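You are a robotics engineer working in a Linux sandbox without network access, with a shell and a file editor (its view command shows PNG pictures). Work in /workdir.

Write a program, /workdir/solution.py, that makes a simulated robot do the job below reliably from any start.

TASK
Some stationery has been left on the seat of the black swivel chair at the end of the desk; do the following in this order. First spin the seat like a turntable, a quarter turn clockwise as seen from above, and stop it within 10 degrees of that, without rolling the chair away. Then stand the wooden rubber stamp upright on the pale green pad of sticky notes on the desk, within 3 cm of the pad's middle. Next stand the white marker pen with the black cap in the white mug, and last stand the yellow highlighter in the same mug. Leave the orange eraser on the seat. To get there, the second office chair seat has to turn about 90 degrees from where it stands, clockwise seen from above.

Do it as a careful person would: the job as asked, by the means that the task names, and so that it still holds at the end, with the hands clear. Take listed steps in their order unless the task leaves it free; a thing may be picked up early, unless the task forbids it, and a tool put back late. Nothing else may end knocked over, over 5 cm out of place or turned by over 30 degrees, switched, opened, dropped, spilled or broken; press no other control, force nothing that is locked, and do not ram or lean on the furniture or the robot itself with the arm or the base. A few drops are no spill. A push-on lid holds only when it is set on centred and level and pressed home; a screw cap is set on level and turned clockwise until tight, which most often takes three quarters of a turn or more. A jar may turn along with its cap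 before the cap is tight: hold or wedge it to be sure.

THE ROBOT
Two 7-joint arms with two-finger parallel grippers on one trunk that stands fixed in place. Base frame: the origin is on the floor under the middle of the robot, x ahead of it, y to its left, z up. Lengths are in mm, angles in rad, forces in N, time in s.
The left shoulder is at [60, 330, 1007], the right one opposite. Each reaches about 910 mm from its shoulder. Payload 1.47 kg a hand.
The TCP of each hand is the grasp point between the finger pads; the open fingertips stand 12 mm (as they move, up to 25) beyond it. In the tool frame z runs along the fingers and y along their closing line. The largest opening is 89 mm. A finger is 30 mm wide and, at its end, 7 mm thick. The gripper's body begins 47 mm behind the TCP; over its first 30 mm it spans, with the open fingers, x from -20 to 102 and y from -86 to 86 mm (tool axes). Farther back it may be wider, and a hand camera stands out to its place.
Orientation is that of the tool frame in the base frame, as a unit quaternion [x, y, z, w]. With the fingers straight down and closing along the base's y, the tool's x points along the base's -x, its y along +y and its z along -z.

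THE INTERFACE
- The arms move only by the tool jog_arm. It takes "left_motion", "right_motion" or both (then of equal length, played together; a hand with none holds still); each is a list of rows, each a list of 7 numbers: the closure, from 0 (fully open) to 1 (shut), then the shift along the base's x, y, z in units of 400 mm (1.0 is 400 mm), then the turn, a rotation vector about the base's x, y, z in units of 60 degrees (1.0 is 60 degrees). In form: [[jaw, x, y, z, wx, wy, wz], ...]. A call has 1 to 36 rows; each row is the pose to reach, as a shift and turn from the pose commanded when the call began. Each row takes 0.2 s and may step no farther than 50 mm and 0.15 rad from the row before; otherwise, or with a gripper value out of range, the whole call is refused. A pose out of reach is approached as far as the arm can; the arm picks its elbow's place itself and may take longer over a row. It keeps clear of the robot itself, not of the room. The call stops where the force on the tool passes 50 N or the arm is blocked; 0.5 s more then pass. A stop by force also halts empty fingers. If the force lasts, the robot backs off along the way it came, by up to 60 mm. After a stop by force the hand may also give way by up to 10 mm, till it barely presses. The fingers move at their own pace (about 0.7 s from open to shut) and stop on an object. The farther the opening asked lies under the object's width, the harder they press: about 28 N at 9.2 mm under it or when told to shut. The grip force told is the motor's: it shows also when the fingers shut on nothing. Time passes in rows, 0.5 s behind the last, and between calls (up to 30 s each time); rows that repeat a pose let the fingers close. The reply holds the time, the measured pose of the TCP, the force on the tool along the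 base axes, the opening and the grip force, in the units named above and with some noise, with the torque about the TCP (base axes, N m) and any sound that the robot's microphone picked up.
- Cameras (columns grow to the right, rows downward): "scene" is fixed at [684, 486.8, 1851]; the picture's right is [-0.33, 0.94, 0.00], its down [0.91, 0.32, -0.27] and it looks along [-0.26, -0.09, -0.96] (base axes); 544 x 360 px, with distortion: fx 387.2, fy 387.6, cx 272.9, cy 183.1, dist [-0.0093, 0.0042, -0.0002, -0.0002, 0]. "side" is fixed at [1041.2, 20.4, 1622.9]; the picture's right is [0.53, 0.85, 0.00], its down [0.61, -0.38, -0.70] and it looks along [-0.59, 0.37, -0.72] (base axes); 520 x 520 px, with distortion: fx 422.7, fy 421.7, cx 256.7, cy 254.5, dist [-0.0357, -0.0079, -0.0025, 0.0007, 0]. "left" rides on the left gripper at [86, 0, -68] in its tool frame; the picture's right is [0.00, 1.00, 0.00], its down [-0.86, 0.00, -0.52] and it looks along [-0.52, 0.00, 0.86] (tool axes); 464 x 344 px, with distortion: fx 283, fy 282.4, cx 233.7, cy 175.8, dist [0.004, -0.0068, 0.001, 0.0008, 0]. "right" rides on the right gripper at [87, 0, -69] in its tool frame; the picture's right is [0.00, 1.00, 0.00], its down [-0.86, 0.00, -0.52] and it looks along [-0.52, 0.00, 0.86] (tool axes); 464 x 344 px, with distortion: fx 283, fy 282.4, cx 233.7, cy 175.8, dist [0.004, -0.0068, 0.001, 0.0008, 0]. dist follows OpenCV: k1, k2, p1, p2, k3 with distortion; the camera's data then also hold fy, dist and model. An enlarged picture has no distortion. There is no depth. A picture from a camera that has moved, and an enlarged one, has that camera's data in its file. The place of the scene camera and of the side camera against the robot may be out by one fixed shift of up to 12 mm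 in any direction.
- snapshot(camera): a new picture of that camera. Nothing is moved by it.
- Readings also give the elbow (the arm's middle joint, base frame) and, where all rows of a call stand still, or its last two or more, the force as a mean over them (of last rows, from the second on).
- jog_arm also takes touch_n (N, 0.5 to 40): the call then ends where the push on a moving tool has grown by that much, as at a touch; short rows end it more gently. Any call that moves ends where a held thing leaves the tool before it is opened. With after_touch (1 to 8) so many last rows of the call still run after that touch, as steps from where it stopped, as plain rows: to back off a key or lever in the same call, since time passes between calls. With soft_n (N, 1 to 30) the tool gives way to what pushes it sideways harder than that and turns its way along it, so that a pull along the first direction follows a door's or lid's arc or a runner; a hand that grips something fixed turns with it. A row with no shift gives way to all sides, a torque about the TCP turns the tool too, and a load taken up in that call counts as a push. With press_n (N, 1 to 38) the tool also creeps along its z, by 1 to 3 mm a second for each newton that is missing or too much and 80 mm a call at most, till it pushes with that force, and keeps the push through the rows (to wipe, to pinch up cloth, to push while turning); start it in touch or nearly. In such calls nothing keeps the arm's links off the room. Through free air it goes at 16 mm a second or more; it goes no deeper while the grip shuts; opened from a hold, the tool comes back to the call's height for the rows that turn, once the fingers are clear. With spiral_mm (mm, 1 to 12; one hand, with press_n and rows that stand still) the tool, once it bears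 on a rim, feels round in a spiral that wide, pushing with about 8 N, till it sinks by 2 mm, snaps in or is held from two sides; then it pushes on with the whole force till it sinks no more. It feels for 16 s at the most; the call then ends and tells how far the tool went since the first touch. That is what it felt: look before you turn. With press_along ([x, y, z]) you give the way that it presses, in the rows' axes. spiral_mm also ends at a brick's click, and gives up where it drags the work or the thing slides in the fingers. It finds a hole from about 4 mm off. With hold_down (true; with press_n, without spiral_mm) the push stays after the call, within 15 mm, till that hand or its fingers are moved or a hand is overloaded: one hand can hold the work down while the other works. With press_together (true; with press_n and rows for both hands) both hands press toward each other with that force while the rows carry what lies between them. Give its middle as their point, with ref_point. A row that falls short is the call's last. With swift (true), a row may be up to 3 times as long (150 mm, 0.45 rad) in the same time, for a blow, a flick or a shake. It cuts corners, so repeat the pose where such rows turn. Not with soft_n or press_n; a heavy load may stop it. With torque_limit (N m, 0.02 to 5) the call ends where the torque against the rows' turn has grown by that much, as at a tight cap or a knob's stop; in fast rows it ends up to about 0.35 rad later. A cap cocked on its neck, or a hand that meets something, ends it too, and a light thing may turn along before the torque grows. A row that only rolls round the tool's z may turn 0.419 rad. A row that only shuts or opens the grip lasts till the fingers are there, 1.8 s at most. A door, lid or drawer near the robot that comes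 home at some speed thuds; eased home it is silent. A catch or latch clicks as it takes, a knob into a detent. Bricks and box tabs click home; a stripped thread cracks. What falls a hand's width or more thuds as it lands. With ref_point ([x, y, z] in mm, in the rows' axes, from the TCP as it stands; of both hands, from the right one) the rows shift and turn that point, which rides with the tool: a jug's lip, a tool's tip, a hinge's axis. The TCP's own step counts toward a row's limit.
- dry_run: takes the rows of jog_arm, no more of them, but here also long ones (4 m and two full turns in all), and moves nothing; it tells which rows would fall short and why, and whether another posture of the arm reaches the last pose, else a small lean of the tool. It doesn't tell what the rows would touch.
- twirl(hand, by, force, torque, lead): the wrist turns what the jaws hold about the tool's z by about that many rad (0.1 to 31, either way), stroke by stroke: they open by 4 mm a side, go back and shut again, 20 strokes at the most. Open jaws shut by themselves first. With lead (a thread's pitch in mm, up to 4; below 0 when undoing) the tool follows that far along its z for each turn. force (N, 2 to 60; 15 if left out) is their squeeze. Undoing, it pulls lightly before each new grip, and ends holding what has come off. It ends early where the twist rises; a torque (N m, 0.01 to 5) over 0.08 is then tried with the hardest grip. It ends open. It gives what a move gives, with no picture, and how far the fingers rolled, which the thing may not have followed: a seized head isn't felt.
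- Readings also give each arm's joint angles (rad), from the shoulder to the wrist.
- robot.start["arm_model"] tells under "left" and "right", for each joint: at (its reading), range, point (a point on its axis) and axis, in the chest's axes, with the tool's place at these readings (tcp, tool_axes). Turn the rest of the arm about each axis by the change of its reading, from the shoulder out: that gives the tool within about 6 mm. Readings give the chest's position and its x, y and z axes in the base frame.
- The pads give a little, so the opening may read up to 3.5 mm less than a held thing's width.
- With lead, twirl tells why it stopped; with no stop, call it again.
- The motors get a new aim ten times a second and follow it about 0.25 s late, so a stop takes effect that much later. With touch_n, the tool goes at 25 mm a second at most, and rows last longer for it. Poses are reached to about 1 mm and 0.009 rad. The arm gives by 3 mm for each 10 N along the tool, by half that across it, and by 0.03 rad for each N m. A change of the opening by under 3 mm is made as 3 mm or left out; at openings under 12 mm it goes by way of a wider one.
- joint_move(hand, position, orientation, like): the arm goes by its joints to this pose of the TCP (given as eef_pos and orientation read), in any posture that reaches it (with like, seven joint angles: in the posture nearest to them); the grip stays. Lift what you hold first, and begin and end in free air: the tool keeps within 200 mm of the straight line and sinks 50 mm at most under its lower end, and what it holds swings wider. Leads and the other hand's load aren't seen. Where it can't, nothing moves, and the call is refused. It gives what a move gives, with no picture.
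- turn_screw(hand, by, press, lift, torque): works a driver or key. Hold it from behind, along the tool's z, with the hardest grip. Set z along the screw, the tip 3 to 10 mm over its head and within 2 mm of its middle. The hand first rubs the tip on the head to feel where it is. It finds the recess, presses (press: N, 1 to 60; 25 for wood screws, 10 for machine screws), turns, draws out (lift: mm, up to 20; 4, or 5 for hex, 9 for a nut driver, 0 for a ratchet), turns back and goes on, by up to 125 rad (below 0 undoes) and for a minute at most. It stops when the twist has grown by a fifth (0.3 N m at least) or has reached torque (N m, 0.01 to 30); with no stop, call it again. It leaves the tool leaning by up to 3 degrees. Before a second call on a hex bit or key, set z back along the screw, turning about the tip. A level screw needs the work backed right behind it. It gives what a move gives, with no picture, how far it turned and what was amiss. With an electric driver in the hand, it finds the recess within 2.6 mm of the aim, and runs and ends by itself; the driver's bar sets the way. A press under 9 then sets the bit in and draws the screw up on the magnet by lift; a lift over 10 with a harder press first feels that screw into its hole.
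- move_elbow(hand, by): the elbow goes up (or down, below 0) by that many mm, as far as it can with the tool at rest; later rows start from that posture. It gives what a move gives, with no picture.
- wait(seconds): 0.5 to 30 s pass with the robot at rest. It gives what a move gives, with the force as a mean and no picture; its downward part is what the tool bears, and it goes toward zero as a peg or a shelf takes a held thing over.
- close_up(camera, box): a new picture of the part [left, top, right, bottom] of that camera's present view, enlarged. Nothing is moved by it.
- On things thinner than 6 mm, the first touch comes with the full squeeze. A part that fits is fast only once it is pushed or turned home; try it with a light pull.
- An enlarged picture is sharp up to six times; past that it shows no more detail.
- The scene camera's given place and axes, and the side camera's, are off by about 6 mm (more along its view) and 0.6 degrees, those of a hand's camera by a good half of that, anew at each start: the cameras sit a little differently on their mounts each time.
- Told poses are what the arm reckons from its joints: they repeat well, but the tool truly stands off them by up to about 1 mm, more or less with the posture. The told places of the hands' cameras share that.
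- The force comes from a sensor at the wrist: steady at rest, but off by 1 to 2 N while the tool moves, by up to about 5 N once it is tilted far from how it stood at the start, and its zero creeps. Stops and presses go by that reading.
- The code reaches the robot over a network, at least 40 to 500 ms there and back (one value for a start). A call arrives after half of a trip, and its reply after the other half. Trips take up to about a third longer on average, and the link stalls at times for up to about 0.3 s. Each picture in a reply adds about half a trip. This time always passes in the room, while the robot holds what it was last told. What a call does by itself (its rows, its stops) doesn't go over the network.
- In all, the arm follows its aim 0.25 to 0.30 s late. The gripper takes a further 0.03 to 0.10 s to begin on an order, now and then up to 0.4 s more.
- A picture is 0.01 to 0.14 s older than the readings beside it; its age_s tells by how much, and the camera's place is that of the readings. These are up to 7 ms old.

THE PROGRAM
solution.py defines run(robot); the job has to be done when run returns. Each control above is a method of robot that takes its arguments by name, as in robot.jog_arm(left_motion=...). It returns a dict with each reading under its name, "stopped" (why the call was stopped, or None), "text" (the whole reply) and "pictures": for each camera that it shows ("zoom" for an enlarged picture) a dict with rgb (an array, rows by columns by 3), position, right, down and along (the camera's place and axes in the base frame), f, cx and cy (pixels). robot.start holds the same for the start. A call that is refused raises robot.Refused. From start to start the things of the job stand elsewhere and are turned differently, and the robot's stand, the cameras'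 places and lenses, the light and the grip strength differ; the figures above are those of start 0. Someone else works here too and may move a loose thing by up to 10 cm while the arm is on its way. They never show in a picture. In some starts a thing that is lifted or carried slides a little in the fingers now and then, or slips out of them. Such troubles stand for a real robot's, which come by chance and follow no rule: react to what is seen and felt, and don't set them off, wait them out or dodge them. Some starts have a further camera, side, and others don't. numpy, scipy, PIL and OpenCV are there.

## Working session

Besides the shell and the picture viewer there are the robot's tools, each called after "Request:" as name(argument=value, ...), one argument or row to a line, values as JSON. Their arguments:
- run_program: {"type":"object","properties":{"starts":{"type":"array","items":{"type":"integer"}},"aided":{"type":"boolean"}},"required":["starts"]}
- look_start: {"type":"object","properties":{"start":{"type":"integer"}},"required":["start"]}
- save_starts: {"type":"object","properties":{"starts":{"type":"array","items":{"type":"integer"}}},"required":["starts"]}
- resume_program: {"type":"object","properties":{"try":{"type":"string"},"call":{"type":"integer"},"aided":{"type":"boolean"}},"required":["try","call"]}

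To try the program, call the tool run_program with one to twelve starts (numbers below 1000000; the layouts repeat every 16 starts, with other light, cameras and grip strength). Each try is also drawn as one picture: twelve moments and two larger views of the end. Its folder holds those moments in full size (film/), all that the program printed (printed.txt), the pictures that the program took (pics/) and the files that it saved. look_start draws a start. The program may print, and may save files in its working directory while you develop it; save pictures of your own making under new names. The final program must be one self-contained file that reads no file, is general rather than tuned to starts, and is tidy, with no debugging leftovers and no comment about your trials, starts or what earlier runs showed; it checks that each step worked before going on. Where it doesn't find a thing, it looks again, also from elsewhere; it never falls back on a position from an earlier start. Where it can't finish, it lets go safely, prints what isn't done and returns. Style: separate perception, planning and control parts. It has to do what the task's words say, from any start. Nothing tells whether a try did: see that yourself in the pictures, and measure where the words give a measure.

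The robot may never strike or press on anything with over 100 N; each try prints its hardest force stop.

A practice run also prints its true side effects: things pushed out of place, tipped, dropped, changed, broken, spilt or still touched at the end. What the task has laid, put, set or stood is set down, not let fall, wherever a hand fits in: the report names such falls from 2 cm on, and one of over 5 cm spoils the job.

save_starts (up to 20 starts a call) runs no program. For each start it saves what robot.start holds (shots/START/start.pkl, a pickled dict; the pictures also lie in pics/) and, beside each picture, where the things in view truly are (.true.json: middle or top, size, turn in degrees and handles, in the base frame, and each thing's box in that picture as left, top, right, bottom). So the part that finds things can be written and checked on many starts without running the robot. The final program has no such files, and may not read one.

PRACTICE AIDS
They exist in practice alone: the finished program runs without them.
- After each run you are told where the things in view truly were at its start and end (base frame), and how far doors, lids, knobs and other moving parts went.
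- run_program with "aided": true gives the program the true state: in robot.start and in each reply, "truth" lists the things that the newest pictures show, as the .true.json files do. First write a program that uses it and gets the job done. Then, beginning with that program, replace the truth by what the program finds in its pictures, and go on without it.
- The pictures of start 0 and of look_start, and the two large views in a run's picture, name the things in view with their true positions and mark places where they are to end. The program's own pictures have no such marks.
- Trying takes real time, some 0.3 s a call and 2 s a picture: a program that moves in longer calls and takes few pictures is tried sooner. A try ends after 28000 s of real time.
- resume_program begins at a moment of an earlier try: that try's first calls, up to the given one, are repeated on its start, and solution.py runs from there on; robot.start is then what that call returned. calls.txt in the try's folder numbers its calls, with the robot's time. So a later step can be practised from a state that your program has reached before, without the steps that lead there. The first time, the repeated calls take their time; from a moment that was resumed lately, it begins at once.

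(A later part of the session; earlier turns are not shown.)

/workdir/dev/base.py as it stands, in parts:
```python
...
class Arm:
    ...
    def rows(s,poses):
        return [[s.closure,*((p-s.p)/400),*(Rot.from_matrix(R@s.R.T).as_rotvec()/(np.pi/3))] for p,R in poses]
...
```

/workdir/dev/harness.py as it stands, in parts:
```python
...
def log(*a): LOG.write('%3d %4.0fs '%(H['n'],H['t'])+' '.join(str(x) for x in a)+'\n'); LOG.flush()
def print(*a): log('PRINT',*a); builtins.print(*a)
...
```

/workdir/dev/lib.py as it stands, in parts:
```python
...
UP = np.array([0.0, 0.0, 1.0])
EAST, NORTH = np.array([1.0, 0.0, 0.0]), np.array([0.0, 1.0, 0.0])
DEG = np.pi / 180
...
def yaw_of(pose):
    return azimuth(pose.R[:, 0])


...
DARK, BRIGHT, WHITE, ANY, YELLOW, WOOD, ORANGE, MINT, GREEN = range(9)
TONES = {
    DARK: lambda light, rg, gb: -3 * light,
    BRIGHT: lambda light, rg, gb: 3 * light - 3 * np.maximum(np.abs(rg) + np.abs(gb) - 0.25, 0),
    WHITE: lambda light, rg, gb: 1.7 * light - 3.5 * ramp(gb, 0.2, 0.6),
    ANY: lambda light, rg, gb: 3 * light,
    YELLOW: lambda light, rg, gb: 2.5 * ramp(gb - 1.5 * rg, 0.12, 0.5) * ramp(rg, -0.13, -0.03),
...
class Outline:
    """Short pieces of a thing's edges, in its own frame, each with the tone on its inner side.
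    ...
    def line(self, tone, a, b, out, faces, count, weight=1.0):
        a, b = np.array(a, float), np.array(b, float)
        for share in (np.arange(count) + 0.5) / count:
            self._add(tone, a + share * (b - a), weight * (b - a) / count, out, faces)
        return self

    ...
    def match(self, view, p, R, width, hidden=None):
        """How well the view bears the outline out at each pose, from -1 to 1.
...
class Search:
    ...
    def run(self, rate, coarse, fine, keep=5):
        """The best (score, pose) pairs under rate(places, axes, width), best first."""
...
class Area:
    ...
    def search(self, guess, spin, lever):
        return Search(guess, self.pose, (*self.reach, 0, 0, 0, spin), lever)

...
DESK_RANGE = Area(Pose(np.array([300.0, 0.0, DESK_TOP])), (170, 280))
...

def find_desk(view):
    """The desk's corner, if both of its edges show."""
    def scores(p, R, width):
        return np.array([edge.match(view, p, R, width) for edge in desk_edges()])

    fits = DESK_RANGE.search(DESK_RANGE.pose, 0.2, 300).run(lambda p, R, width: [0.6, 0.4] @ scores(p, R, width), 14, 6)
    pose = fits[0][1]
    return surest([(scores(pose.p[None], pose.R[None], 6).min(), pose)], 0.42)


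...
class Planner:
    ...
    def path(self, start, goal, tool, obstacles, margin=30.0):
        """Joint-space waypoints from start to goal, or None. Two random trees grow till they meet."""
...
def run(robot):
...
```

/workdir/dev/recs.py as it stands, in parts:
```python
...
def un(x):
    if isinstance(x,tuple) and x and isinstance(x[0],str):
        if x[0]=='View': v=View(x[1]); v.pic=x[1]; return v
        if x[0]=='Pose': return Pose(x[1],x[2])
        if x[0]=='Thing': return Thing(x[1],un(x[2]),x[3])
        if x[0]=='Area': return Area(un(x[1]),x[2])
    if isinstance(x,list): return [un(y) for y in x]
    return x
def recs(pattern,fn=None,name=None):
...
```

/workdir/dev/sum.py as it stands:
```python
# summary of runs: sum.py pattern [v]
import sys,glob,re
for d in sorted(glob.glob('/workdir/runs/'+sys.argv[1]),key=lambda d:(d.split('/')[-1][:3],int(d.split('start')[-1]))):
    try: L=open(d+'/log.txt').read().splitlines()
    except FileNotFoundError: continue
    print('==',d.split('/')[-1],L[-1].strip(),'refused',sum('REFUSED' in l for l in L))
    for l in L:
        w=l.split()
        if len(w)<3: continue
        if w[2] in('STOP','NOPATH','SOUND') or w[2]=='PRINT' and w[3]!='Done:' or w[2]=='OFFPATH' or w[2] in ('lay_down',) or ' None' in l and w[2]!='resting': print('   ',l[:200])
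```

Request:
run_program(
  starts=[3,5,9,104,105,106,107,108],
  aided=true,
)

```text
start 3: the program ran to its end; ended at 308 s after 165 calls; force stops 0; side effects: none; picture: runs/020_start3/film.png
truly, at the start (base frame, mm): second office chair seat middle [500.0, 550.0, 591.0], turned to 90.0 degrees (shut 0.0, open 90.0); rubber stamp middle [535.0, 432.0, 505.0], turned -90.0 degrees; sticky notes middle [315.0, 19.0, 755.0], turned 73.0 degrees; marker pen middle [415.0, 391.0, 475.0], turned -121.0 degrees; mug middle [429.0, -157.0, 797.0], turned -106.0 degrees; highlighter middle [303.0, 397.0, 474.0], turned 121.0 degrees
truly, at the end (base frame, mm): second office chair seat middle [600.0, 446.0, 591.0], turned to -2.1 degrees (shut 0.0, open 90.0); rubber stamp middle [309.0, 16.0, 799.0], turned -102.0 degrees; sticky notes middle [315.0, 19.0, 755.0], turned 73.0 degrees; marker pen middle [439.0, -159.0, 824.0], turned -57.0 degrees; mug middle [429.0, -157.0, 797.0], turned -106.0 degrees; highlighter middle [426.0, -144.0, 813.0], turned 84.0 degrees
truly, parts that move: second office chair seat turns from 0 (shut) to 90 (open) degrees: 90 at the start, -2.1 to 90 on the way, -2.1 at the end
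Done: the seat is turned, the stamp stands on the pad and both pens stand in the mug.

start 5: the program ran to its end; ended at 293 s after 151 calls; force stops 0; side effects: none; picture: runs/020_start5/film.png
truly, at the start (base frame, mm): second office chair seat middle [500.0, 550.0, 591.0], turned to 90.0 degrees (shut 0.0, open 90.0); rubber stamp middle [668.0, 436.0, 505.0], turned -90.0 degrees; sticky notes middle [389.0, -74.0, 755.0], turned -6.0 degrees; marker pen middle [384.0, 581.0, 475.0], turned -25.0 degrees; mug middle [569.0, -73.0, 797.0], turned -67.0 degrees; highlighter middle [622.0, 375.0, 474.0], turned -88.0 degrees
truly, at the end (base frame, mm): second office chair seat middle [600.0, 449.0, 591.0], turned to -0.5 degrees (shut 0.0, open 90.0); rubber stamp middle [388.0, -80.0, 799.0], turned -100.0 degrees; sticky notes middle [389.0, -74.0, 755.0], turned -6.0 degrees; marker pen middle [576.0, -72.0, 824.0], turned -30.0 degrees; mug middle [569.0, -73.0, 797.0], turned -67.0 degrees; highlighter middle [557.0, -72.0, 816.0], turned -70.0 degrees
truly, parts that move: second office chair seat turns from 0 (shut) to 90 (open) degrees: 90 at the start, -0.5 to 90.2 on the way, -0.5 at the end
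Done: the seat is turned, the stamp stands on the pad and both pens stand in the mug.

start 9: the program ran to its end; ended at 282 s after 158 calls; force stops 0; side effects: none; picture: runs/020_start9/film.png
truly, at the start (base frame, mm): second office chair seat middle [500.0, 550.0, 591.0], turned to 90.0 degrees (shut 0.0, open 90.0); rubber stamp middle [695.0, 552.0, 505.0], turned -90.0 degrees; sticky notes middle [551.0, -36.0, 755.0], turned -16.0 degrees; marker pen middle [363.0, 365.0, 475.0], turned -79.0 degrees; mug middle [427.0, -204.0, 797.0], turned -138.0 degrees; highlighter middle [431.0, 503.0, 474.0], turned -53.0 degrees
truly, at the end (base frame, mm): second office chair seat middle [600.0, 450.0, 591.0], turned to -0.2 degrees (shut 0.0, open 90.0); rubber stamp middle [548.0, -38.0, 799.0], turned -167.0 degrees; sticky notes middle [551.0, -36.0, 755.0], turned -16.0 degrees; marker pen middle [443.0, -213.0, 824.0], turned -69.0 degrees; mug middle [427.0, -204.0, 797.0], turned -138.0 degrees; highlighter middle [442.0, -191.0, 818.0], turned -80.0 degrees
truly, parts that move: second office chair seat turns from 0 (shut) to 90 (open) degrees: 90 at the start, -0.2 to 90.2 on the way, -0.2 at the end
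Done: the seat is turned, the stamp stands on the pad and both pens stand in the mug.

start 104: the program ran to its end; ended at 272 s after 160 calls; force stops 0; side effects: none; picture: runs/020_start104/film.png
truly, at the start (base frame, mm): second office chair seat middle [500.0, 550.0, 591.0], turned to 90.0 degrees (shut 0.0, open 90.0); rubber stamp middle [461.0, 361.0, 505.0], turned -90.0 degrees; sticky notes middle [424.0, -174.0, 755.0], turned -67.0 degrees; marker pen middle [369.0, 607.0, 475.0], turned 153.0 degrees; mug middle [575.0, -39.0, 797.0], turned -44.0 degrees; highlighter middle [368.0, 445.0, 474.0], turned -124.0 degrees
truly, at the end (base frame, mm): second office chair seat middle [600.0, 449.0, 591.0], turned to -0.4 degrees (shut 0.0, open 90.0); rubber stamp middle [425.0, -168.0, 799.0], turned -25.0 degrees; sticky notes middle [424.0, -174.0, 755.0], turned -67.0 degrees; marker pen middle [578.0, -42.0, 824.0], turned 129.0 degrees; mug middle [575.0, -39.0, 797.0], turned -44.0 degrees; highlighter middle [564.0, -27.0, 818.0], turned 130.0 degrees
truly, parts that move: second office chair seat turns from 0 (shut) to 90 (open) degrees: 90 at the start, -0.4 to 90 on the way, -0.4 at the end
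Done: the seat is turned, the stamp stands on the pad and both pens stand in the mug.

start 105: the program ran to its end; ended at 295 s after 157 calls; force stops 0; side effects: none; picture: runs/020_start105/film.png
truly, at the start (base frame, mm): second office chair seat middle [500.0, 550.0, 591.0], turned to 90.0 degrees (shut 0.0, open 90.0); rubber stamp middle [695.0, 552.0, 505.0], turned -90.0 degrees; sticky notes middle [551.0, -36.0, 755.0], turned -16.0 degrees; marker pen middle [363.0, 365.0, 475.0], turned -79.0 degrees; mug middle [427.0, -204.0, 797.0], turned -138.0 degrees; highlighter middle [431.0, 503.0, 474.0], turned -53.0 degrees
truly, at the end (base frame, mm): second office chair seat middle [600.0, 450.0, 591.0], turned to 0.2 degrees (shut 0.0, open 90.0); rubber stamp middle [552.0, -38.0, 799.0], turned -167.0 degrees; sticky notes middle [551.0, -36.0, 755.0], turned -16.0 degrees; marker pen middle [452.0, -207.0, 824.0], turned -40.0 degrees; mug middle [427.0, -204.0, 797.0], turned -138.0 degrees; highlighter middle [431.0, -197.0, 813.0], turned 90.0 degrees
truly, parts that move: second office chair seat turns from 0 (shut) to 90 (open) degrees: 90 at the start, 0.2 to 90 on the way, 0.2 at the end
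Done: the seat is turned, the stamp stands on the pad and both pens stand in the mug.

start 106: the program ran to its end; ended at 273 s after 155 calls; force stops 0; side effects: none; picture: runs/020_start106/film.png
truly, at the start (base frame, mm): second office chair seat middle [500.0, 550.0, 591.0], turned to 90.0 degrees (shut 0.0, open 90.0); rubber stamp middle [379.0, 425.0, 505.0], turned -90.0 degrees; sticky notes middle [337.0, -120.0, 755.0], turned 126.0 degrees; marker pen middle [475.0, 411.0, 475.0], turned -40.0 degrees; mug middle [509.0, -107.0, 797.0], turned 98.0 degrees; highlighter middle [683.0, 357.0, 474.0], turned -63.0 degrees
truly, at the end (base frame, mm): second office chair seat middle [600.0, 450.0, 591.0], turned to 0.1 degrees (shut 0.0, open 90.0); rubber stamp middle [338.0, -127.0, 799.0], turned 70.0 degrees; sticky notes middle [337.0, -120.0, 755.0], turned 126.0 degrees; marker pen middle [528.0, -129.0, 823.0], turned 8.0 degrees; mug middle [509.0, -107.0, 797.0], turned 98.0 degrees; highlighter middle [506.0, -132.0, 812.0], turned 110.0 degrees
truly, parts that move: second office chair seat turns from 0 (shut) to 90 (open) degrees: 90 at the start, -0 to 90 on the way, 0.1 at the end
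Done: the seat is turned, the stamp stands on the pad and both pens stand in the mug.

start 107: the program ran to its end; ended at 290 s after 178 calls; force stops 0; side effects: none; picture: runs/020_start107/film.png
truly, at the start (base frame, mm): second office chair seat middle [500.0, 500.0, 591.0], turned to 90.0 degrees (shut 0.0, open 90.0); rubber stamp middle [473.0, 234.0, 505.0], turned -90.0 degrees; sticky notes middle [486.0, -230.0, 755.0], turned -175.0 degrees; marker pen middle [410.0, 306.0, 475.0], turned 84.0 degrees; mug middle [670.0, -65.0, 797.0], turned 22.0 degrees; highlighter middle [329.0, 344.0, 474.0], turned -126.0 degrees
truly, at the end (base frame, mm): second office chair seat middle [600.0, 401.0, 591.0], turned to 0.5 degrees (shut 0.0, open 90.0); rubber stamp middle [491.0, -225.0, 799.0], turned -126.0 degrees; sticky notes middle [486.0, -230.0, 755.0], turned -175.0 degrees; marker pen middle [665.0, -88.0, 824.0], turned -37.0 degrees; mug middle [670.0, -65.0, 797.0], turned 22.0 degrees; highlighter middle [646.0, -77.0, 813.0], turned 89.0 degrees
truly, parts that move: second office chair seat turns from 0 (shut) to 90 (open) degrees: 90 at the start, 0.5 to 90.5 on the way, 0.5 at the end
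Done: the seat is turned, the stamp stands on the pad and both pens stand in the mug.

start 108: the program ran to its end; ended at 277 s after 155 calls; force stops 0; side effects: none; picture: runs/020_start108/film.png
truly, at the start (base frame, mm): second office chair seat middle [500.0, 550.0, 591.0], turned to 90.0 degrees (shut 0.0, open 90.0); rubber stamp middle [559.0, 291.0, 505.0], turned -90.0 degrees; sticky notes middle [350.0, -227.0, 755.0], turned 71.0 degrees; marker pen middle [337.0, 471.0, 475.0], turned 98.0 degrees; mug middle [550.0, -148.0, 797.0], turned -109.0 degrees; highlighter middle [676.0, 335.0, 474.0], turned 91.0 degrees
truly, at the end (base frame, mm): second office chair seat middle [601.0, 449.0, 591.0], turned to -0.5 degrees (shut 0.0, open 90.0); rubber stamp middle [348.0, -228.0, 799.0], turned -130.0 degrees; sticky notes middle [350.0, -227.0, 755.0], turned 71.0 degrees; marker pen middle [573.0, -143.0, 824.0], turned 137.0 degrees; mug middle [550.0, -148.0, 797.0], turned -109.0 degrees; highlighter middle [552.0, -138.0, 813.0], turned 110.0 degrees
truly, parts that move: second office chair seat turns from 0 (shut) to 90 (open) degrees: 90 at the start, -0.5 to 90 on the way, -0.5 at the end
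Done: the seat is turned, the stamp stands on the pad and both pens stand in the mug.
```

```bash
cd /workdir; python3 dev/sum.py '020*' | cut -c1-150
```

```text
== 020_start3 160  308s cpu 37 refused 5
      0    0s    desk  0.27 None
== 020_start5 151  293s cpu 38 refused 0
== 020_start9 157  282s cpu 37 refused 1
== 020_start104 160  272s cpu 41 refused 0
== 020_start105 157  295s cpu 39 refused 0
== 020_start106 155  273s cpu 39 refused 0
== 020_start107 178  290s cpu 42 refused 0
== 020_start108 154  277s cpu 39 refused 1
```

Request:
run_program(
  starts=[109,110,111,112,114,116,118,119,121,123,126,128],
  aided=true,
)

```text
start 109: the program ran to its end; ended at 363 s after 184 calls; force stops 0; side effects: none; picture: runs/021_start109/film.png
truly, at the start (base frame, mm): second office chair seat middle [600.0, 350.0, 591.0], turned to 90.0 degrees (shut 0.0, open 90.0); rubber stamp middle [761.0, 248.0, 505.0], turned -90.0 degrees; sticky notes middle [462.0, -327.0, 755.0], turned -65.0 degrees; marker pen middle [547.0, 124.0, 475.0], turned -79.0 degrees; mug middle [634.0, -417.0, 797.0], turned 158.0 degrees; highlighter middle [702.0, 337.0, 474.0], turned 102.0 degrees
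truly, at the end (base frame, mm): second office chair seat middle [700.0, 248.0, 591.0], turned to -0.9 degrees (shut 0.0, open 90.0); rubber stamp middle [458.0, -335.0, 799.0], turned 150.0 degrees; sticky notes middle [462.0, -327.0, 755.0], turned -65.0 degrees; marker pen middle [669.0, -431.0, 823.0], turned -25.0 degrees; mug middle [634.0, -417.0, 797.0], turned 158.0 degrees; highlighter middle [656.0, -414.0, 813.0], turned 1.0 degrees
truly, parts that move: second office chair seat turns from 0 (shut) to 90 (open) degrees: 90 at the start, -0.9 to 90 on the way, -0.9 at the end
Done: the seat is turned, the stamp stands on the pad and both pens stand in the mug.

start 110: the program ran to its end; ended at 307 s after 159 calls; force stops 0; side effects: none; picture: runs/021_start110/film.png
truly, at the start (base frame, mm): second office chair seat middle [600.0, 350.0, 591.0], turned to 90.0 degrees (shut 0.0, open 90.0); rubber stamp middle [643.0, 325.0, 505.0], turned -90.0 degrees; sticky notes middle [457.0, -397.0, 755.0], turned -10.0 degrees; marker pen middle [508.0, 63.0, 475.0], turned 40.0 degrees; mug middle [496.0, -280.0, 797.0], turned 13.0 degrees; highlighter middle [786.0, 102.0, 474.0], turned 5.0 degrees
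truly, at the end (base frame, mm): second office chair seat middle [700.0, 251.0, 591.0], turned to 0.8 degrees (shut 0.0, open 90.0); rubber stamp middle [461.0, -390.0, 799.0], turned 160.0 degrees; sticky notes middle [457.0, -397.0, 755.0], turned -10.0 degrees; marker pen middle [482.0, -302.0, 822.0], turned -29.0 degrees; mug middle [496.0, -280.0, 797.0], turned 13.0 degrees; highlighter middle [466.0, -288.0, 813.0], turned 81.0 degrees
truly, parts that move: second office chair seat turns from 0 (shut) to 90 (open) degrees: 90 at the start, 0.8 to 90.1 on the way, 0.8 at the end
Done: the seat is turned, the stamp stands on the pad and both pens stand in the mug.

start 111: the program ran to its end; ended at 282 s after 162 calls; force stops 0; side effects: none; picture: runs/021_start111/film.png
truly, at the start (base frame, mm): second office chair seat middle [500.0, 550.0, 591.0], turned to 90.0 degrees (shut 0.0, open 90.0); rubber stamp middle [620.0, 450.0, 505.0], turned -90.0 degrees; sticky notes middle [329.0, 1.0, 755.0], turned 101.0 degrees; marker pen middle [392.0, 503.0, 475.0], turned -45.0 degrees; mug middle [583.0, -166.0, 797.0], turned -68.0 degrees; highlighter middle [563.0, 307.0, 474.0], turned 116.0 degrees
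truly, at the end (base frame, mm): second office chair seat middle [600.0, 451.0, 591.0], turned to 0.9 degrees (shut 0.0, open 90.0); rubber stamp middle [329.0, -4.0, 799.0], turned -101.0 degrees; sticky notes middle [329.0, 1.0, 755.0], turned 101.0 degrees; marker pen middle [590.0, -163.0, 824.0], turned -37.0 degrees; mug middle [583.0, -166.0, 797.0], turned -68.0 degrees; highlighter middle [573.0, -163.0, 816.0], turned -60.0 degrees
truly, parts that move: second office chair seat turns from 0 (shut) to 90 (open) degrees: 90 at the start, 0.8 to 90 on the way, 0.9 at the end
Done: the seat is turned, the stamp stands on the pad and both pens stand in the mug.

start 112: the program ran to its end; ended at 313 s after 155 calls; force stops 0; side effects: none; picture: runs/021_start112/film.png
truly, at the start (base frame, mm): second office chair seat middle [500.0, 550.0, 591.0], turned to 90.0 degrees (shut 0.0, open 90.0); rubber stamp middle [663.0, 439.0, 505.0], turned -90.0 degrees; sticky notes middle [463.0, 28.0, 755.0], turned 25.0 degrees; marker pen middle [356.0, 414.0, 475.0], turned -136.0 degrees; mug middle [626.0, 23.0, 797.0], turned -27.0 degrees; highlighter middle [375.0, 262.0, 474.0], turned -118.0 degrees
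truly, at the end (base frame, mm): second office chair seat middle [600.0, 450.0, 591.0], turned to 0.3 degrees (shut 0.0, open 90.0); rubber stamp middle [461.0, 20.0, 799.0], turned -88.0 degrees; sticky notes middle [463.0, 28.0, 755.0], turned 25.0 degrees; marker pen middle [629.0, 22.0, 824.0], turned 168.0 degrees; mug middle [626.0, 23.0, 797.0], turned -27.0 degrees; highlighter middle [605.0, 18.0, 814.0], turned -52.0 degrees
truly, parts that move: second office chair seat turns from 0 (shut) to 90 (open) degrees: 90 at the start, 0.3 to 90.1 on the way, 0.3 at the end
Done: the seat is turned, the stamp stands on the pad and both pens stand in the mug.

start 114: the program ran to its end; ended at 320 s after 176 calls; force stops 0; side effects: none; picture: runs/021_start114/film.png
truly, at the start (base frame, mm): second office chair seat middle [600.0, 350.0, 591.0], turned to 90.0 degrees (shut 0.0, open 90.0); rubber stamp middle [579.0, 221.0, 505.0], turned -90.0 degrees; sticky notes middle [475.0, -328.0, 755.0], turned 158.0 degrees; marker pen middle [484.0, 215.0, 475.0], turned -114.0 degrees; mug middle [728.0, -208.0, 797.0], turned -79.0 degrees; highlighter middle [742.0, 115.0, 474.0], turned 19.0 degrees
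truly, at the end (base frame, mm): second office chair seat middle [700.0, 248.0, 591.0], turned to -1.2 degrees (shut 0.0, open 90.0); rubber stamp middle [475.0, -323.0, 799.0], turned -120.0 degrees; sticky notes middle [475.0, -328.0, 755.0], turned 158.0 degrees; marker pen middle [742.0, -193.0, 823.0], turned 12.0 degrees; mug middle [727.0, -208.0, 797.0], turned -79.0 degrees; highlighter middle [720.0, -200.0, 813.0], turned 128.0 degrees
truly, parts that move: second office chair seat turns from 0 (shut) to 90 (open) degrees: 90 at the start, -1.2 to 90 on the way, -1.2 at the end
Trying again: the highlighter slipped out of the fingers
Trying again: the highlighter slipped out of the fingers
Done: the seat is turned, the stamp stands on the pad and both pens stand in the mug.

start 116: the program ran to its end; ended at 275 s after 148 calls; force stops 0; side effects: none; picture: runs/021_start116/film.png
truly, at the start (base frame, mm): second office chair seat middle [500.0, 500.0, 591.0], turned to 90.0 degrees (shut 0.0, open 90.0); rubber stamp middle [441.0, 278.0, 505.0], turned -90.0 degrees; sticky notes middle [364.0, -304.0, 755.0], turned 5.0 degrees; marker pen middle [618.0, 438.0, 475.0], turned -17.0 degrees; mug middle [602.0, -219.0, 797.0], turned 79.0 degrees; highlighter middle [524.0, 254.0, 474.0], turned 64.0 degrees
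truly, at the end (base frame, mm): second office chair seat middle [600.0, 402.0, 591.0], turned to 1.5 degrees (shut 0.0, open 90.0); rubber stamp middle [366.0, -303.0, 799.0], turned -132.0 degrees; sticky notes middle [364.0, -304.0, 755.0], turned 5.0 degrees; marker pen middle [614.0, -251.0, 824.0], turned 127.0 degrees; mug middle [602.0, -219.0, 797.0], turned 79.0 degrees; highlighter middle [609.0, -227.0, 815.0], turned 0.0 degrees
truly, parts that move: second office chair seat turns from 0 (shut) to 90 (open) degrees: 90 at the start, 1.1 to 90 on the way, 1.5 at the end
Done: the seat is turned, the stamp stands on the pad and both pens stand in the mug.

start 118: the program ran to its end; ended at 319 s after 174 calls; force stops 0; side effects: none; picture: runs/021_start118/film.png
truly, at the start (base frame, mm): second office chair seat middle [500.0, 550.0, 591.0], turned to 90.0 degrees (shut 0.0, open 90.0); rubber stamp middle [698.0, 457.0, 505.0], turned -90.0 degrees; sticky notes middle [389.0, -201.0, 755.0], turned -176.0 degrees; marker pen middle [535.0, 342.0, 475.0], turned 99.0 degrees; mug middle [582.0, -105.0, 797.0], turned 119.0 degrees; highlighter middle [649.0, 269.0, 474.0], turned 63.0 degrees
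truly, at the end (base frame, mm): second office chair seat middle [600.0, 448.0, 591.0], turned to -1.1 degrees (shut 0.0, open 90.0); rubber stamp middle [386.0, -213.0, 799.0], turned -127.0 degrees; sticky notes middle [389.0, -201.0, 755.0], turned -176.0 degrees; marker pen middle [605.0, -134.0, 824.0], turned -27.0 degrees; mug middle [582.0, -105.0, 797.0], turned 119.0 degrees; highlighter middle [600.0, -116.0, 814.0], turned -12.0 degrees
truly, parts that move: second office chair seat turns from 0 (shut) to 90 (open) degrees: 90 at the start, -1.1 to 90 on the way, -1.1 at the end
Done: the seat is turned, the stamp stands on the pad and both pens stand in the mug.

start 119: the program ran to its end; ended at 282 s after 160 calls; force stops 0; side effects: none; picture: runs/021_start119/film.png
truly, at the start (base frame, mm): second office chair seat middle [500.0, 550.0, 591.0], turned to 90.0 degrees (shut 0.0, open 90.0); rubber stamp middle [554.0, 315.0, 505.0], turned -90.0 degrees; sticky notes middle [360.0, -171.0, 755.0], turned 179.0 degrees; marker pen middle [385.0, 342.0, 475.0], turned 97.0 degrees; mug middle [482.0, 25.0, 797.0], turned 19.0 degrees; highlighter middle [620.0, 498.0, 474.0], turned 48.0 degrees
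truly, at the end (base frame, mm): second office chair seat middle [600.0, 452.0, 591.0], turned to 1.3 degrees (shut 0.0, open 90.0); rubber stamp middle [357.0, -178.0, 799.0], turned -131.0 degrees; sticky notes middle [360.0, -171.0, 755.0], turned 179.0 degrees; marker pen middle [474.0, 0.0, 824.0], turned -36.0 degrees; mug middle [482.0, 25.0, 797.0], turned 19.0 degrees; highlighter middle [457.0, 12.0, 813.0], turned 102.0 degrees
truly, parts that move: second office chair seat turns from 0 (shut) to 90 (open) degrees: 90 at the start, 1.3 to 90 on the way, 1.3 at the end
Done: the seat is turned, the stamp stands on the pad and both pens stand in the mug.

start 121: the program ran to its end; ended at 313 s after 164 calls; force stops 0; side effects: none; picture: runs/021_start121/film.png
truly, at the start (base frame, mm): second office chair seat middle [500.0, 550.0, 591.0], turned to 90.0 degrees (shut 0.0, open 90.0); rubber stamp middle [695.0, 552.0, 505.0], turned -90.0 degrees; sticky notes middle [551.0, -36.0, 755.0], turned -16.0 degrees; marker pen middle [363.0, 365.0, 475.0], turned -79.0 degrees; mug middle [427.0, -204.0, 797.0], turned -138.0 degrees; highlighter middle [431.0, 503.0, 474.0], turned -53.0 degrees
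truly, at the end (base frame, mm): second office chair seat middle [600.0, 449.0, 591.0], turned to -0.8 degrees (shut 0.0, open 90.0); rubber stamp middle [551.0, -46.0, 799.0], turned -168.0 degrees; sticky notes middle [551.0, -36.0, 755.0], turned -16.0 degrees; marker pen middle [449.0, -210.0, 824.0], turned -48.0 degrees; mug middle [427.0, -204.0, 797.0], turned -138.0 degrees; highlighter middle [434.0, -197.0, 813.0], turned -87.0 degrees
truly, parts that move: second office chair seat turns from 0 (shut) to 90 (open) degrees: 90 at the start, -0.8 to 90 on the way, -0.8 at the end
Done: the seat is turned, the stamp stands on the pad and both pens stand in the mug.

start 123: the program ran to its end; ended at 328 s after 190 calls; force stops 0; side effects: none; picture: runs/021_start123/film.png
truly, at the start (base frame, mm): second office chair seat middle [500.0, 500.0, 591.0], turned to 90.0 degrees (shut 0.0, open 90.0); rubber stamp middle [473.0, 234.0, 505.0], turned -90.0 degrees; sticky notes middle [486.0, -230.0, 755.0], turned -175.0 degrees; marker pen middle [410.0, 306.0, 475.0], turned 84.0 degrees; mug middle [670.0, -65.0, 797.0], turned 22.0 degrees; highlighter middle [329.0, 344.0, 474.0], turned -126.0 degrees
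truly, at the end (base frame, mm): second office chair seat middle [600.0, 399.0, 591.0], turned to -0.7 degrees (shut 0.0, open 90.0); rubber stamp middle [488.0, -238.0, 799.0], turned -3.0 degrees; sticky notes middle [486.0, -230.0, 755.0], turned -175.0 degrees; marker pen middle [674.0, -79.0, 825.0], turned 166.0 degrees; mug middle [670.0, -65.0, 797.0], turned 22.0 degrees; highlighter middle [655.0, -84.0, 814.0], turned 133.0 degrees
truly, parts that move: second office chair seat turns from 0 (shut) to 90 (open) degrees: 90 at the start, -0.7 to 90 on the way, -0.7 at the end
Trying again: the marker pen slipped out of the fingers
Trying again: the marker pen has been moved
Done: the seat is turned, the stamp stands on the pad and both pens stand in the mug.

start 126: the program ran to its end; ended at 308 s after 147 calls; force stops 0; side effects: none; picture: runs/021_start126/film.png
truly, at the start (base frame, mm): second office chair seat middle [600.0, 350.0, 591.0], turned to 90.0 degrees (shut 0.0, open 90.0); rubber stamp middle [643.0, 325.0, 505.0], turned -90.0 degrees; sticky notes middle [457.0, -397.0, 755.0], turned -10.0 degrees; marker pen middle [508.0, 63.0, 475.0], turned 40.0 degrees; mug middle [496.0, -280.0, 797.0], turned 13.0 degrees; highlighter middle [786.0, 102.0, 474.0], turned 5.0 degrees
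truly, at the end (base frame, mm): second office chair seat middle [700.0, 249.0, 591.0], turned to -0.8 degrees (shut 0.0, open 90.0); rubber stamp middle [447.0, -405.0, 799.0], turned 156.0 degrees; sticky notes middle [457.0, -397.0, 755.0], turned -10.0 degrees; marker pen middle [486.0, -303.0, 824.0], turned -59.0 degrees; mug middle [496.0, -280.0, 797.0], turned 13.0 degrees; highlighter middle [477.0, -286.0, 817.0], turned 101.0 degrees
truly, parts that move: second office chair seat turns from 0 (shut) to 90 (open) degrees: 90 at the start, -0.8 to 90 on the way, -0.8 at the end
Done: the seat is turned, the stamp stands on the pad and both pens stand in the mug.

start 128: the program ran to its end; ended at 333 s after 167 calls; force stops 0; side effects: none; picture: runs/021_start128/film.png
truly, at the start (base frame, mm): second office chair seat middle [500.0, 550.0, 591.0], turned to 90.0 degrees (shut 0.0, open 90.0); rubber stamp middle [663.0, 439.0, 505.0], turned -90.0 degrees; sticky notes middle [463.0, 28.0, 755.0], turned 25.0 degrees; marker pen middle [356.0, 414.0, 475.0], turned -136.0 degrees; mug middle [626.0, 23.0, 797.0], turned -27.0 degrees; highlighter middle [375.0, 262.0, 474.0], turned -118.0 degrees
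truly, at the end (base frame, mm): second office chair seat middle [600.0, 451.0, 591.0], turned to 0.4 degrees (shut 0.0, open 90.0); rubber stamp middle [459.0, 23.0, 799.0], turned -88.0 degrees; sticky notes middle [463.0, 28.0, 755.0], turned 25.0 degrees; marker pen middle [627.0, 21.0, 824.0], turned 143.0 degrees; mug middle [626.0, 23.0, 797.0], turned -27.0 degrees; highlighter middle [609.0, 15.0, 816.0], turned -44.0 degrees
truly, parts that move: second office chair seat turns from 0 (shut) to 90 (open) degrees: 90 at the start, 0.4 to 90 on the way, 0.4 at the end
Trying again: the marker pen slipped out of the fingers
Done: the seat is turned, the stamp stands on the pad and both pens stand in the mug.
```

```bash
cd /workdir; python3 dev/sum.py '021*' | cut -c1-150; for s in 114 123 128; do echo == $s; grep -B5 -A9 "PRINT Trying" runs/021_start$s/log.txt | grep -v "   at \|eraser" | cut -c1-140; done
```

```text
== 021_start109 183  363s cpu 46 refused 1
    118  234s lay_down left
== 021_start110 159  307s cpu 42 refused 0
    147  281s    in_mug marker pen 0.48 None truth [482.0, -302.0, 822.0]
    151  289s    in_mug marker pen 0.45 None truth [482.0, -302.0, 822.0]
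== 021_start111 162  282s cpu 42 refused 0
    148  258s    in_mug marker pen 0.47 None truth [590.0, -163.0, 824.0]
    151  263s    in_mug marker pen 0.40 None truth [590.0, -163.0, 824.0]
== 021_start112 155  313s cpu 41 refused 0
== 021_start114 176  320s cpu 50 refused 0
      0    0s    desk  0.40 None
      4    5s    bin  0.00 None
      4    5s    place marker pen 0.26 None
      8   14s    bin  0.00 None
    114  208s STOP jog_arm stopped in row 7 (left hand): the held thing left the tool; the commanded pose is now the measured one
    114  208s PRINT Trying again: the highlighter slipped out of the fingers
    128  231s STOP jog_arm stopped in row 5 (left hand): the held thing left the tool; the commanded pose is now the measured one
    128  231s PRINT Trying again: the highlighter slipped out of the fingers
== 021_start116 148  275s cpu 40 refused 0
== 021_start118 173  319s cpu 42 refused 1
      0    0s    desk  0.31 None
    135  251s OFFPATH left 1548 from [0.26, 0.7, 0.12, 1.66, -1.24, -0.87, 0.73] like [0.16, 1.06, 0.8, 1.89, -0.98, -0.89, -0.22] got [0.96, 0.42, -0
== 021_start119 159  282s cpu 41 refused 1
      0    0s    desk  0.40 None
== 021_start121 160  313s cpu 41 refused 4
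== 021_start123 190  328s cpu 48 refused 0
     90  153s STOP jog_arm stopped in row 6 (left hand): the held thing left the tool; the commanded pose is now the measured one
     90  153s PRINT Trying again: the marker pen slipped out of the fingers
    104  178s PRINT Trying again: the marker pen has been moved
== 021_start126 147  308s cpu 40 refused 0
== 021_start128 167  333s cpu 46 refused 0
     78  158s STOP jog_arm stopped in row 6 (left hand): the held thing left the tool; the commanded pose is now the measured one
     78  158s PRINT Trying again: the marker pen slipped out of the fingers
== 114
108  198s   way Grasp(by_foot=True, slant=80, closing=0.0, roll=0.0) cost 0.5
111  201s    resting highlighter 0.71 [-0.9 -1.4  0.5] tilt 0 true 0
112  205s   feel False [ 0.1 -0.1  0. ] [ 0.1 -0.2  0.5]
113  206s   grip 15.6 [0.1 0.  0. ]
114  208s STOP jog_arm stopped in row 7 (left hand): the held thing left the tool; the commanded pose is now the measured one
114  208s PRINT Trying again: the highlighter slipped out of the fingers
118  213s    chair  0.59 [-1.5 -0.2] 0.4deg
118  213s    resting highlighter 0.75 [-1.8  0.3  0.5] tilt 0 true 0
118  213s take left highlighter 80
122  222s    resting highlighter 0.79 [-1.7  0.3  0.5] tilt 0 true 0
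122  222s   way Grasp(by_foot=True, slant=80, closing=0.0, roll=0.0) cost 0.5
125  225s    resting highlighter 0.71 [-1.2 -0.7  0.5] tilt 0 true 0
126  228s   feel False [ 0.5 -0.1  0.7] [-0.1 -0.1  0.1]
127  230s   grip 16.1 [0.2 0.  0.6]
128  231s STOP jog_arm stopped in row 5 (left hand): the held thing left the tool; the commanded pose is now the measured one
128  231s PRINT Trying again: the highlighter slipped out of the fingers
132  236s    chair  0.58 [-2.5 -0.7] 0.5deg
132  236s    resting highlighter 0.73 [-2.1 -0.3  0.5] tilt 0 true 0
132  236s take left highlighter 80
136  245s    resting highlighter 0.79 [-0.7  0.6  0.5] tilt 0 true 0
136  245s   way Grasp(by_foot=True, slant=80, closing=0.0, roll=0.0) cost 0.5
== 123
 84  144s   way Grasp(by_foot=False, slant=80, closing=0.0, roll=0.0) cost 0.3
 87  147s    resting marker pen 0.82 [-16.5   5.6   0. ] tilt 0 true 0
 88  150s   feel False [-1.1  0.4 -0.1] [-0.1 -0.5 -0.1]
 89  152s   grip 19.9 [-0.1 -0.5  0. ]
 90  153s STOP jog_arm stopped in row 6 (left hand): the held thing left the tool; the commanded pose is now the measured one
 90  153s PRINT Trying again: the marker pen slipped out of the fingers
 94  159s    chair  0.55 [12.8  0.2] 0.2deg
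 94  159s    resting marker pen 0.92 [7.7 3.7 0. ] tilt 0 true 18
 94  159s    resting highlighter 0.81 [6.8 1.4 0.5] tilt 0 true 0
 94  159s take left marker pen 80
100  173s    resting marker pen 0.92 [ 7.9 -1.1  0. ] tilt 0 true 18
100  173s    resting highlighter 0.83 [11.4 -1.9  0.5] tilt 0 true 0
100  173s   way Grasp(by_foot=True, slant=80, closing=0.0, roll=0.0) cost 0.5
103  176s    resting marker pen 0.87 [6.8 1.3 0. ] tilt 0 true 18
104  178s PRINT Trying again: the marker pen has been moved
108  183s    chair  0.57 [11.  -2.8] 0.3deg
108  183s    resting marker pen 0.93 [ 6.1 -0.2  0. ] tilt 0 true 18
108  183s    resting highlighter 0.80 [ 5.7 -2.   0.5] tilt 0 true 0
108  183s take left marker pen 80
113  192s    resting marker pen 0.93 [ 7.7 -0.7  0. ] tilt 0 true 18
113  192s    resting highlighter 0.79 [16.1 -3.9  0.5] tilt 0 true 0
== 128
 72  146s   way Grasp(by_foot=True, slant=80, closing=0.0, roll=0.0) cost 0.5
 75  151s    resting marker pen 0.85 [-3.5  3.4  0. ] tilt 0 true 0
 76  155s   feel False [ 0.6 -0.1  0.8] [ 0.4 -0.1  0.4]
 77  156s   grip 16.8 [0.2 0.1 0.5]
 78  158s STOP jog_arm stopped in row 6 (left hand): the held thing left the tool; the commanded pose is now the measured one
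 78  158s PRINT Trying again: the marker pen slipped out of the fingers
 82  164s    chair  0.52 [ 3.1 -7.9] 1.1deg
 82  164s    resting marker pen 0.88 [-1.4  4.2  0. ] tilt 0 true 0
 82  164s    resting highlighter 0.80 [-4.2  3.7  0.5] tilt 0 true 0
 82  164s take left marker pen 80
 86  174s    resting marker pen 0.91 [-0.1  0.4  0. ] tilt 0 true 0
 86  174s    resting highlighter 0.25 None truth [311.0, 574.0, 474.0]
```

```bash
cd /workdir; grep -B12 -A8 OFFPATH runs/021_start118/log.txt | grep -v "eraser" | cut -c1-330; grep -h REFUSED runs/02[01]*/log.txt | cut -c1-330;  python3 dev/recs.py 021_start114 desk all 1 3
```

```text
115  211s   grip 16.7 [-0.1 -0.4  0.1]
116  213s stand left
119  220s   at left [ 591. -118. 1018.] cost 6.0
121  223s   at right [ 424. -290. 1104.] cost 0.9
122  223s    place highlighter 0.80 [ 4.2 -4.5]
123  223s    held  0.65 est [  0.8 -10.6  12.9] guess [-0.3  0.8 11. ] tilt est 82 guess 80 true 82
125  226s    place highlighter 0.76 [ 4.1 -4.8]
126  226s    held  0.66 est [  0.4 -11.2  13.4] guess [  1.  -10.6  12.4] tilt est 80 guess 80 true 80
128  235s   feel True [ 0.6 -2.9 35.2] [-0.2  0.   0.6]
130  238s    place highlighter 0.79 [ 4.1 -5. ]
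131  238s    held  0.67 est [ -0. -12.  14.] guess [  0.3 -11.8  14.1] tilt est 80 guess 80 true 80
134  244s   at right [ 330. -560. 1247.] cost 0.0
135  251s OFFPATH left 1548 from [0.26, 0.7, 0.12, 1.66, -1.24, -0.87, 0.73] like [0.16, 1.06, 0.8, 1.89, -0.98, -0.89, -0.22] got [0.96, 0.42, -0.11, 2.05, 2.4, 1.14, -2.78]
136  253s REFUSED joint_move left [675.4  80.1 958.6] it found no way there; nothing moved from [1.09, 0.23, -0.59, 1.86, 2.17, 0.51, -2.52] like [1.33, 0.57, -0.92, 1.93, 1.29, 0.11, -1.14]
140  261s   at left [ 582. -115. 1017.] cost 9.5
142  264s   at right [ 491. -338. 1104.] cost 0.0
143  264s    place highlighter 0.75 [ 5.2 -2.9]
144  264s    held  0.59 est [ 4.9 -8.1 13.6] guess [ 8.9 -8.  16. ] tilt est 81 guess 80 true 80
146  267s    place highlighter 0.71 [ 4.7 -2.5]
147  267s    held  0.60 est [ 5.2 -5.4 11.4] guess [ 4.6 -8.3 13.2] tilt est 80 guess 80 true 80
149  276s   feel True [ 2.2 -0.9 32.2] [ 0.  -0.3  0.6]
 82  152s REFUSED joint_move left [606.  324.3 934.7] it found no way there; nothing moved from [-0.76, 0.42, 0.49, 2.35, 0.26, -0.09, 1.45] like [-0.81, 0.06, 0.86, 2.51, 0.17, -0.19, 0.59]
100  193s REFUSED joint_move left [ 176.1 -236.2  962.3] it found no way there; nothing moved from [-0.5, 0.99, 1.65, 2.46, 0.55, -0.67, -1.4] like [0.01, 0.58, 1.47, 2.45, 0.42, -0.42, -0.98]
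101  195s REFUSED joint_move left [ 176.1 -236.2  962.3] it found no way there; nothing moved from [-0.24, 0.8, 1.57, 2.45, 0.51, -0.56, -1.23] like [0.01, 0.58, 1.47, 2.45, 0.42, -0.42, -0.98]
102  196s REFUSED joint_move left [ 176.1 -236.2  962.3] it found no way there; nothing moved from [-0.12, 0.71, 1.53, 2.44, 0.5, -0.49, -1.14] like [0.01, 0.58, 1.47, 2.45, 0.42, -0.42, -0.98]
102  196s REFUSED joint_move left [ 206.8 -229.9  965.5] it found no way there; nothing moved from [-0.12, 0.71, 1.53, 2.44, 0.5, -0.49, -1.14] like [-0.05, 0.64, 1.5, 2.45, 0.46, -0.45, -1.06]
121  235s REFUSED joint_move left [581.2 391.4 953.4] it found no way there; nothing moved from [-0.77, 0.34, 0.4, 2.45, 0.29, -0.17, 1.69] like [-0.81, -0.08, 0.66, 2.6, -0.16, -0.21, 1.12]
121  217s REFUSED joint_move left [ 440.7 -185.1 1023.6] it found no way there; nothing moved from [-0.31, 0.58, 0.42, 2.1, -1.14, -0.41, -0.77] like [0.14, 0.55, 0.52, 1.85, -1.49, -0.65, 0.8]
 81  165s REFUSED joint_move right [ 643.1 -421.9 1033.6] it found no way there; nothing moved from [0.78, 0.65, -0.2, 1.82, 0.53, -0.15, -1.41] like [0.33, 0.14, -0.18, 2.16, 1.35, -0.48, -0.99]
136  253s REFUSED joint_move left [675.4  80.1 958.6] it found no way there; nothing moved from [1.09, 0.23, -0.59, 1.86, 2.17, 0.51, -2.52] like [1.33, 0.57, -0.92, 1.93, 1.29, 0.11, -1.14]
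121  219s REFUSED joint_move left [ 459.3   23.4 1022.3] it found no way there; nothing moved from [-0.47, 0.43, 0.48, 2.41, -0.54, -0.47, 1.46] like [-0.59, 0.19, 0.78, 2.42, -1.34, -0.86, 0.56]
139  271s REFUSED joint_move left [ 194.2 -259.4  977.3] it found no way there; nothing moved from [-0.4, 1.12, 1.58, 2.41, 0.45, -0.71, -1.44] like [0.04, 0.75, 1.44, 2.38, 0.34, -0.48, -1.04]
140  274s REFUSED joint_move left [ 194.2 -259.4  977.3] it found no way there; nothing moved from [-0.18, 0.9, 1.48, 2.4, 0.33, -0.58, -1.16] like [0.04, 0.75, 1.44, 2.38, 0.34, -0.48, -1.04]
141  275s REFUSED joint_move left [ 194.2 -259.4  977.3] it found no way there; nothing moved from [-0.07, 0.81, 1.46, 2.39, 0.33, -0.52, -1.09] like [0.04, 0.75, 1.44, 2.38, 0.34, -0.48, -1.04]
142  276s REFUSED joint_move left [ 194.2 -259.4  977.3] it found no way there; nothing moved from [-0.01, 0.76, 1.44, 2.38, 0.32, -0.5, -1.04] like [0.04, 0.75, 1.44, 2.38, 0.34, -0.48, -1.04]
```

View /tmp/a.png

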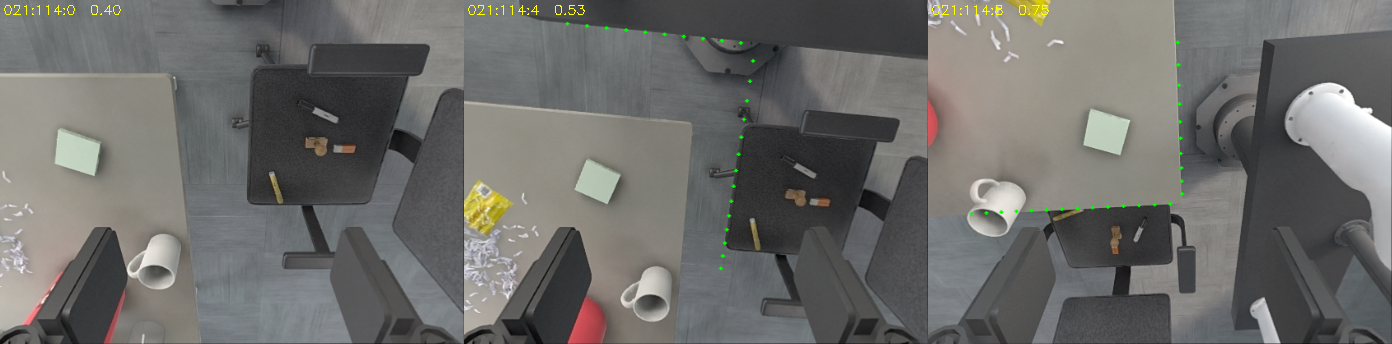

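```bash
cd /workdir; cat > dev/t21.py <<'E'
import sys; sys.path.insert(0,'dev')
from recs import *
import lib
WARM=9
lib.TONES[WARM]=lambda light,rg,gb: 10*(rg+gb)
def edges(tones):
    a,b=Outline(),Outline()
    for t in tones:
        a.line(t, [10, 0, 0], [520, 0, 0], NORTH, (UP, 0 * UP), 14); b.line(t, [0, -10, 0], [0, -360, 0], -EAST, (UP, 0 * UP), 10)
    return a,b
E=edges((BRIGHT,WARM)); rows=[]
for r in list(recs('01[78]*','find_desk'))+list(recs('02*','find_desk')):
    v=un(r['args'])[0]; v=v[0] if isinstance(v,list) else v
    sc=lambda p,R,w: np.array([e.match(v,p,R,w) for e in E])
    s,pose=DESK_RANGE.search(DESK_RANGE.pose,0.2,300).run(lambda p,R,w:[.6,.4]@sc(p,R,w),14,6)[0]
    piv=np.array(r['T']['second office chair seat']['pivot'])[:2]
    rows.append((sc(pose.p[None],pose.R[None],6).min(),r['id'],np.linalg.norm(pose.p[:2]-piv-[-266,-383]),yaw_of(pose)/DEG))
print(' '.join('%.2f(%s %d %.0f)'%x if x[0]<.5 or x[2]>15 else '%.2f'%x[0] for x in sorted(rows)))
E
python3 dev/t21.py
python3 - <<'E'
import glob,re,numpy as np
for nm in ('rubber stamp','marker pen','highlighter'):
    v=[]
    for f in glob.glob('/workdir/runs/01[78]*/log.txt')+glob.glob('/workdir/runs/02*/log.txt'):
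        cur=None;st=False
        for l in open(f):
            if ' take ' in l: cur=l; st=False
            if ' stand ' in l: st=True
            if 'lay_down' in l: st=False
            if st and 'feel' in l and nm in cur: v.append(float(re.findall(r'\[([^\]]*)\]',l)[0].split()[2])-20)
    print(nm,np.round(sorted(v)).astype(int).tolist())
E
```

```text
0.05(018:3:14 185 -1) 0.09(018:3:8 84 1) 0.13(018:3:5 235 0) 0.16(018:3:17 179 1) 0.17(018:3:11 230 -0) 0.18(018:3:0 236 -0) 0.18(020:3:0 236 -0) 0.21(018:3:19 138 0) 0.22(018:12:0 3 -0) 0.27(021:118:0 4 -1) 0.48(021:112:4 10 0) 0.48(018:6:0 3 -0) 0.48(021:119:0 0 0) 0.49(021:112:0 6 0) 0.51 0.51 0.57 0.57 0.57 0.57 0.57 0.57 0.58 0.58 0.58 0.58 0.59 0.60(021:110:0 17 -0) 0.60 0.60 0.60 0.62 0.63 0.63 0.64 0.64 0.65 0.66 0.66 0.67 0.68 0.68 0.68 0.69 0.69 0.69 0.71(021:118:5 56 -1) 0.71 0.71 0.71 0.72 0.72 0.73 0.73 0.73 0.73 0.73 0.74 0.75 0.76 0.76 0.77 0.77 0.78 0.78 0.79 0.79 0.79 0.79 0.80 0.80 0.81 0.81 0.81 0.81 0.81 0.82 0.83
rubber stamp [-9, -7, -7, -6, -5, -5, -5, -4, -4, -3, -3, -3, -3, -3, -3, -3, -2, -2, -2, -2, -1, -1, -1, -1, 0, 0, 1, 2, 3, 4, 5, 6, 6, 8, 8, 9]
marker pen [-8, -4, -4, -3, -3, -2, -1, -1, -1, -1, -1, -1, 0, 0, 0, 0, 0, 0, 0, 0, 1, 1, 1, 2, 2, 2, 2, 3, 3, 3, 4, 4, 4, 5, 7]
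highlighter [-13, -12, -12, -8, -8, -8, -6, -5, -5, -5, -5, -5, -4, -4, -3, -3, -3, -1, 0, 0, 1, 1, 1, 1, 1, 2, 2, 2, 4, 5, 7, 10, 10, 12, 15]
```

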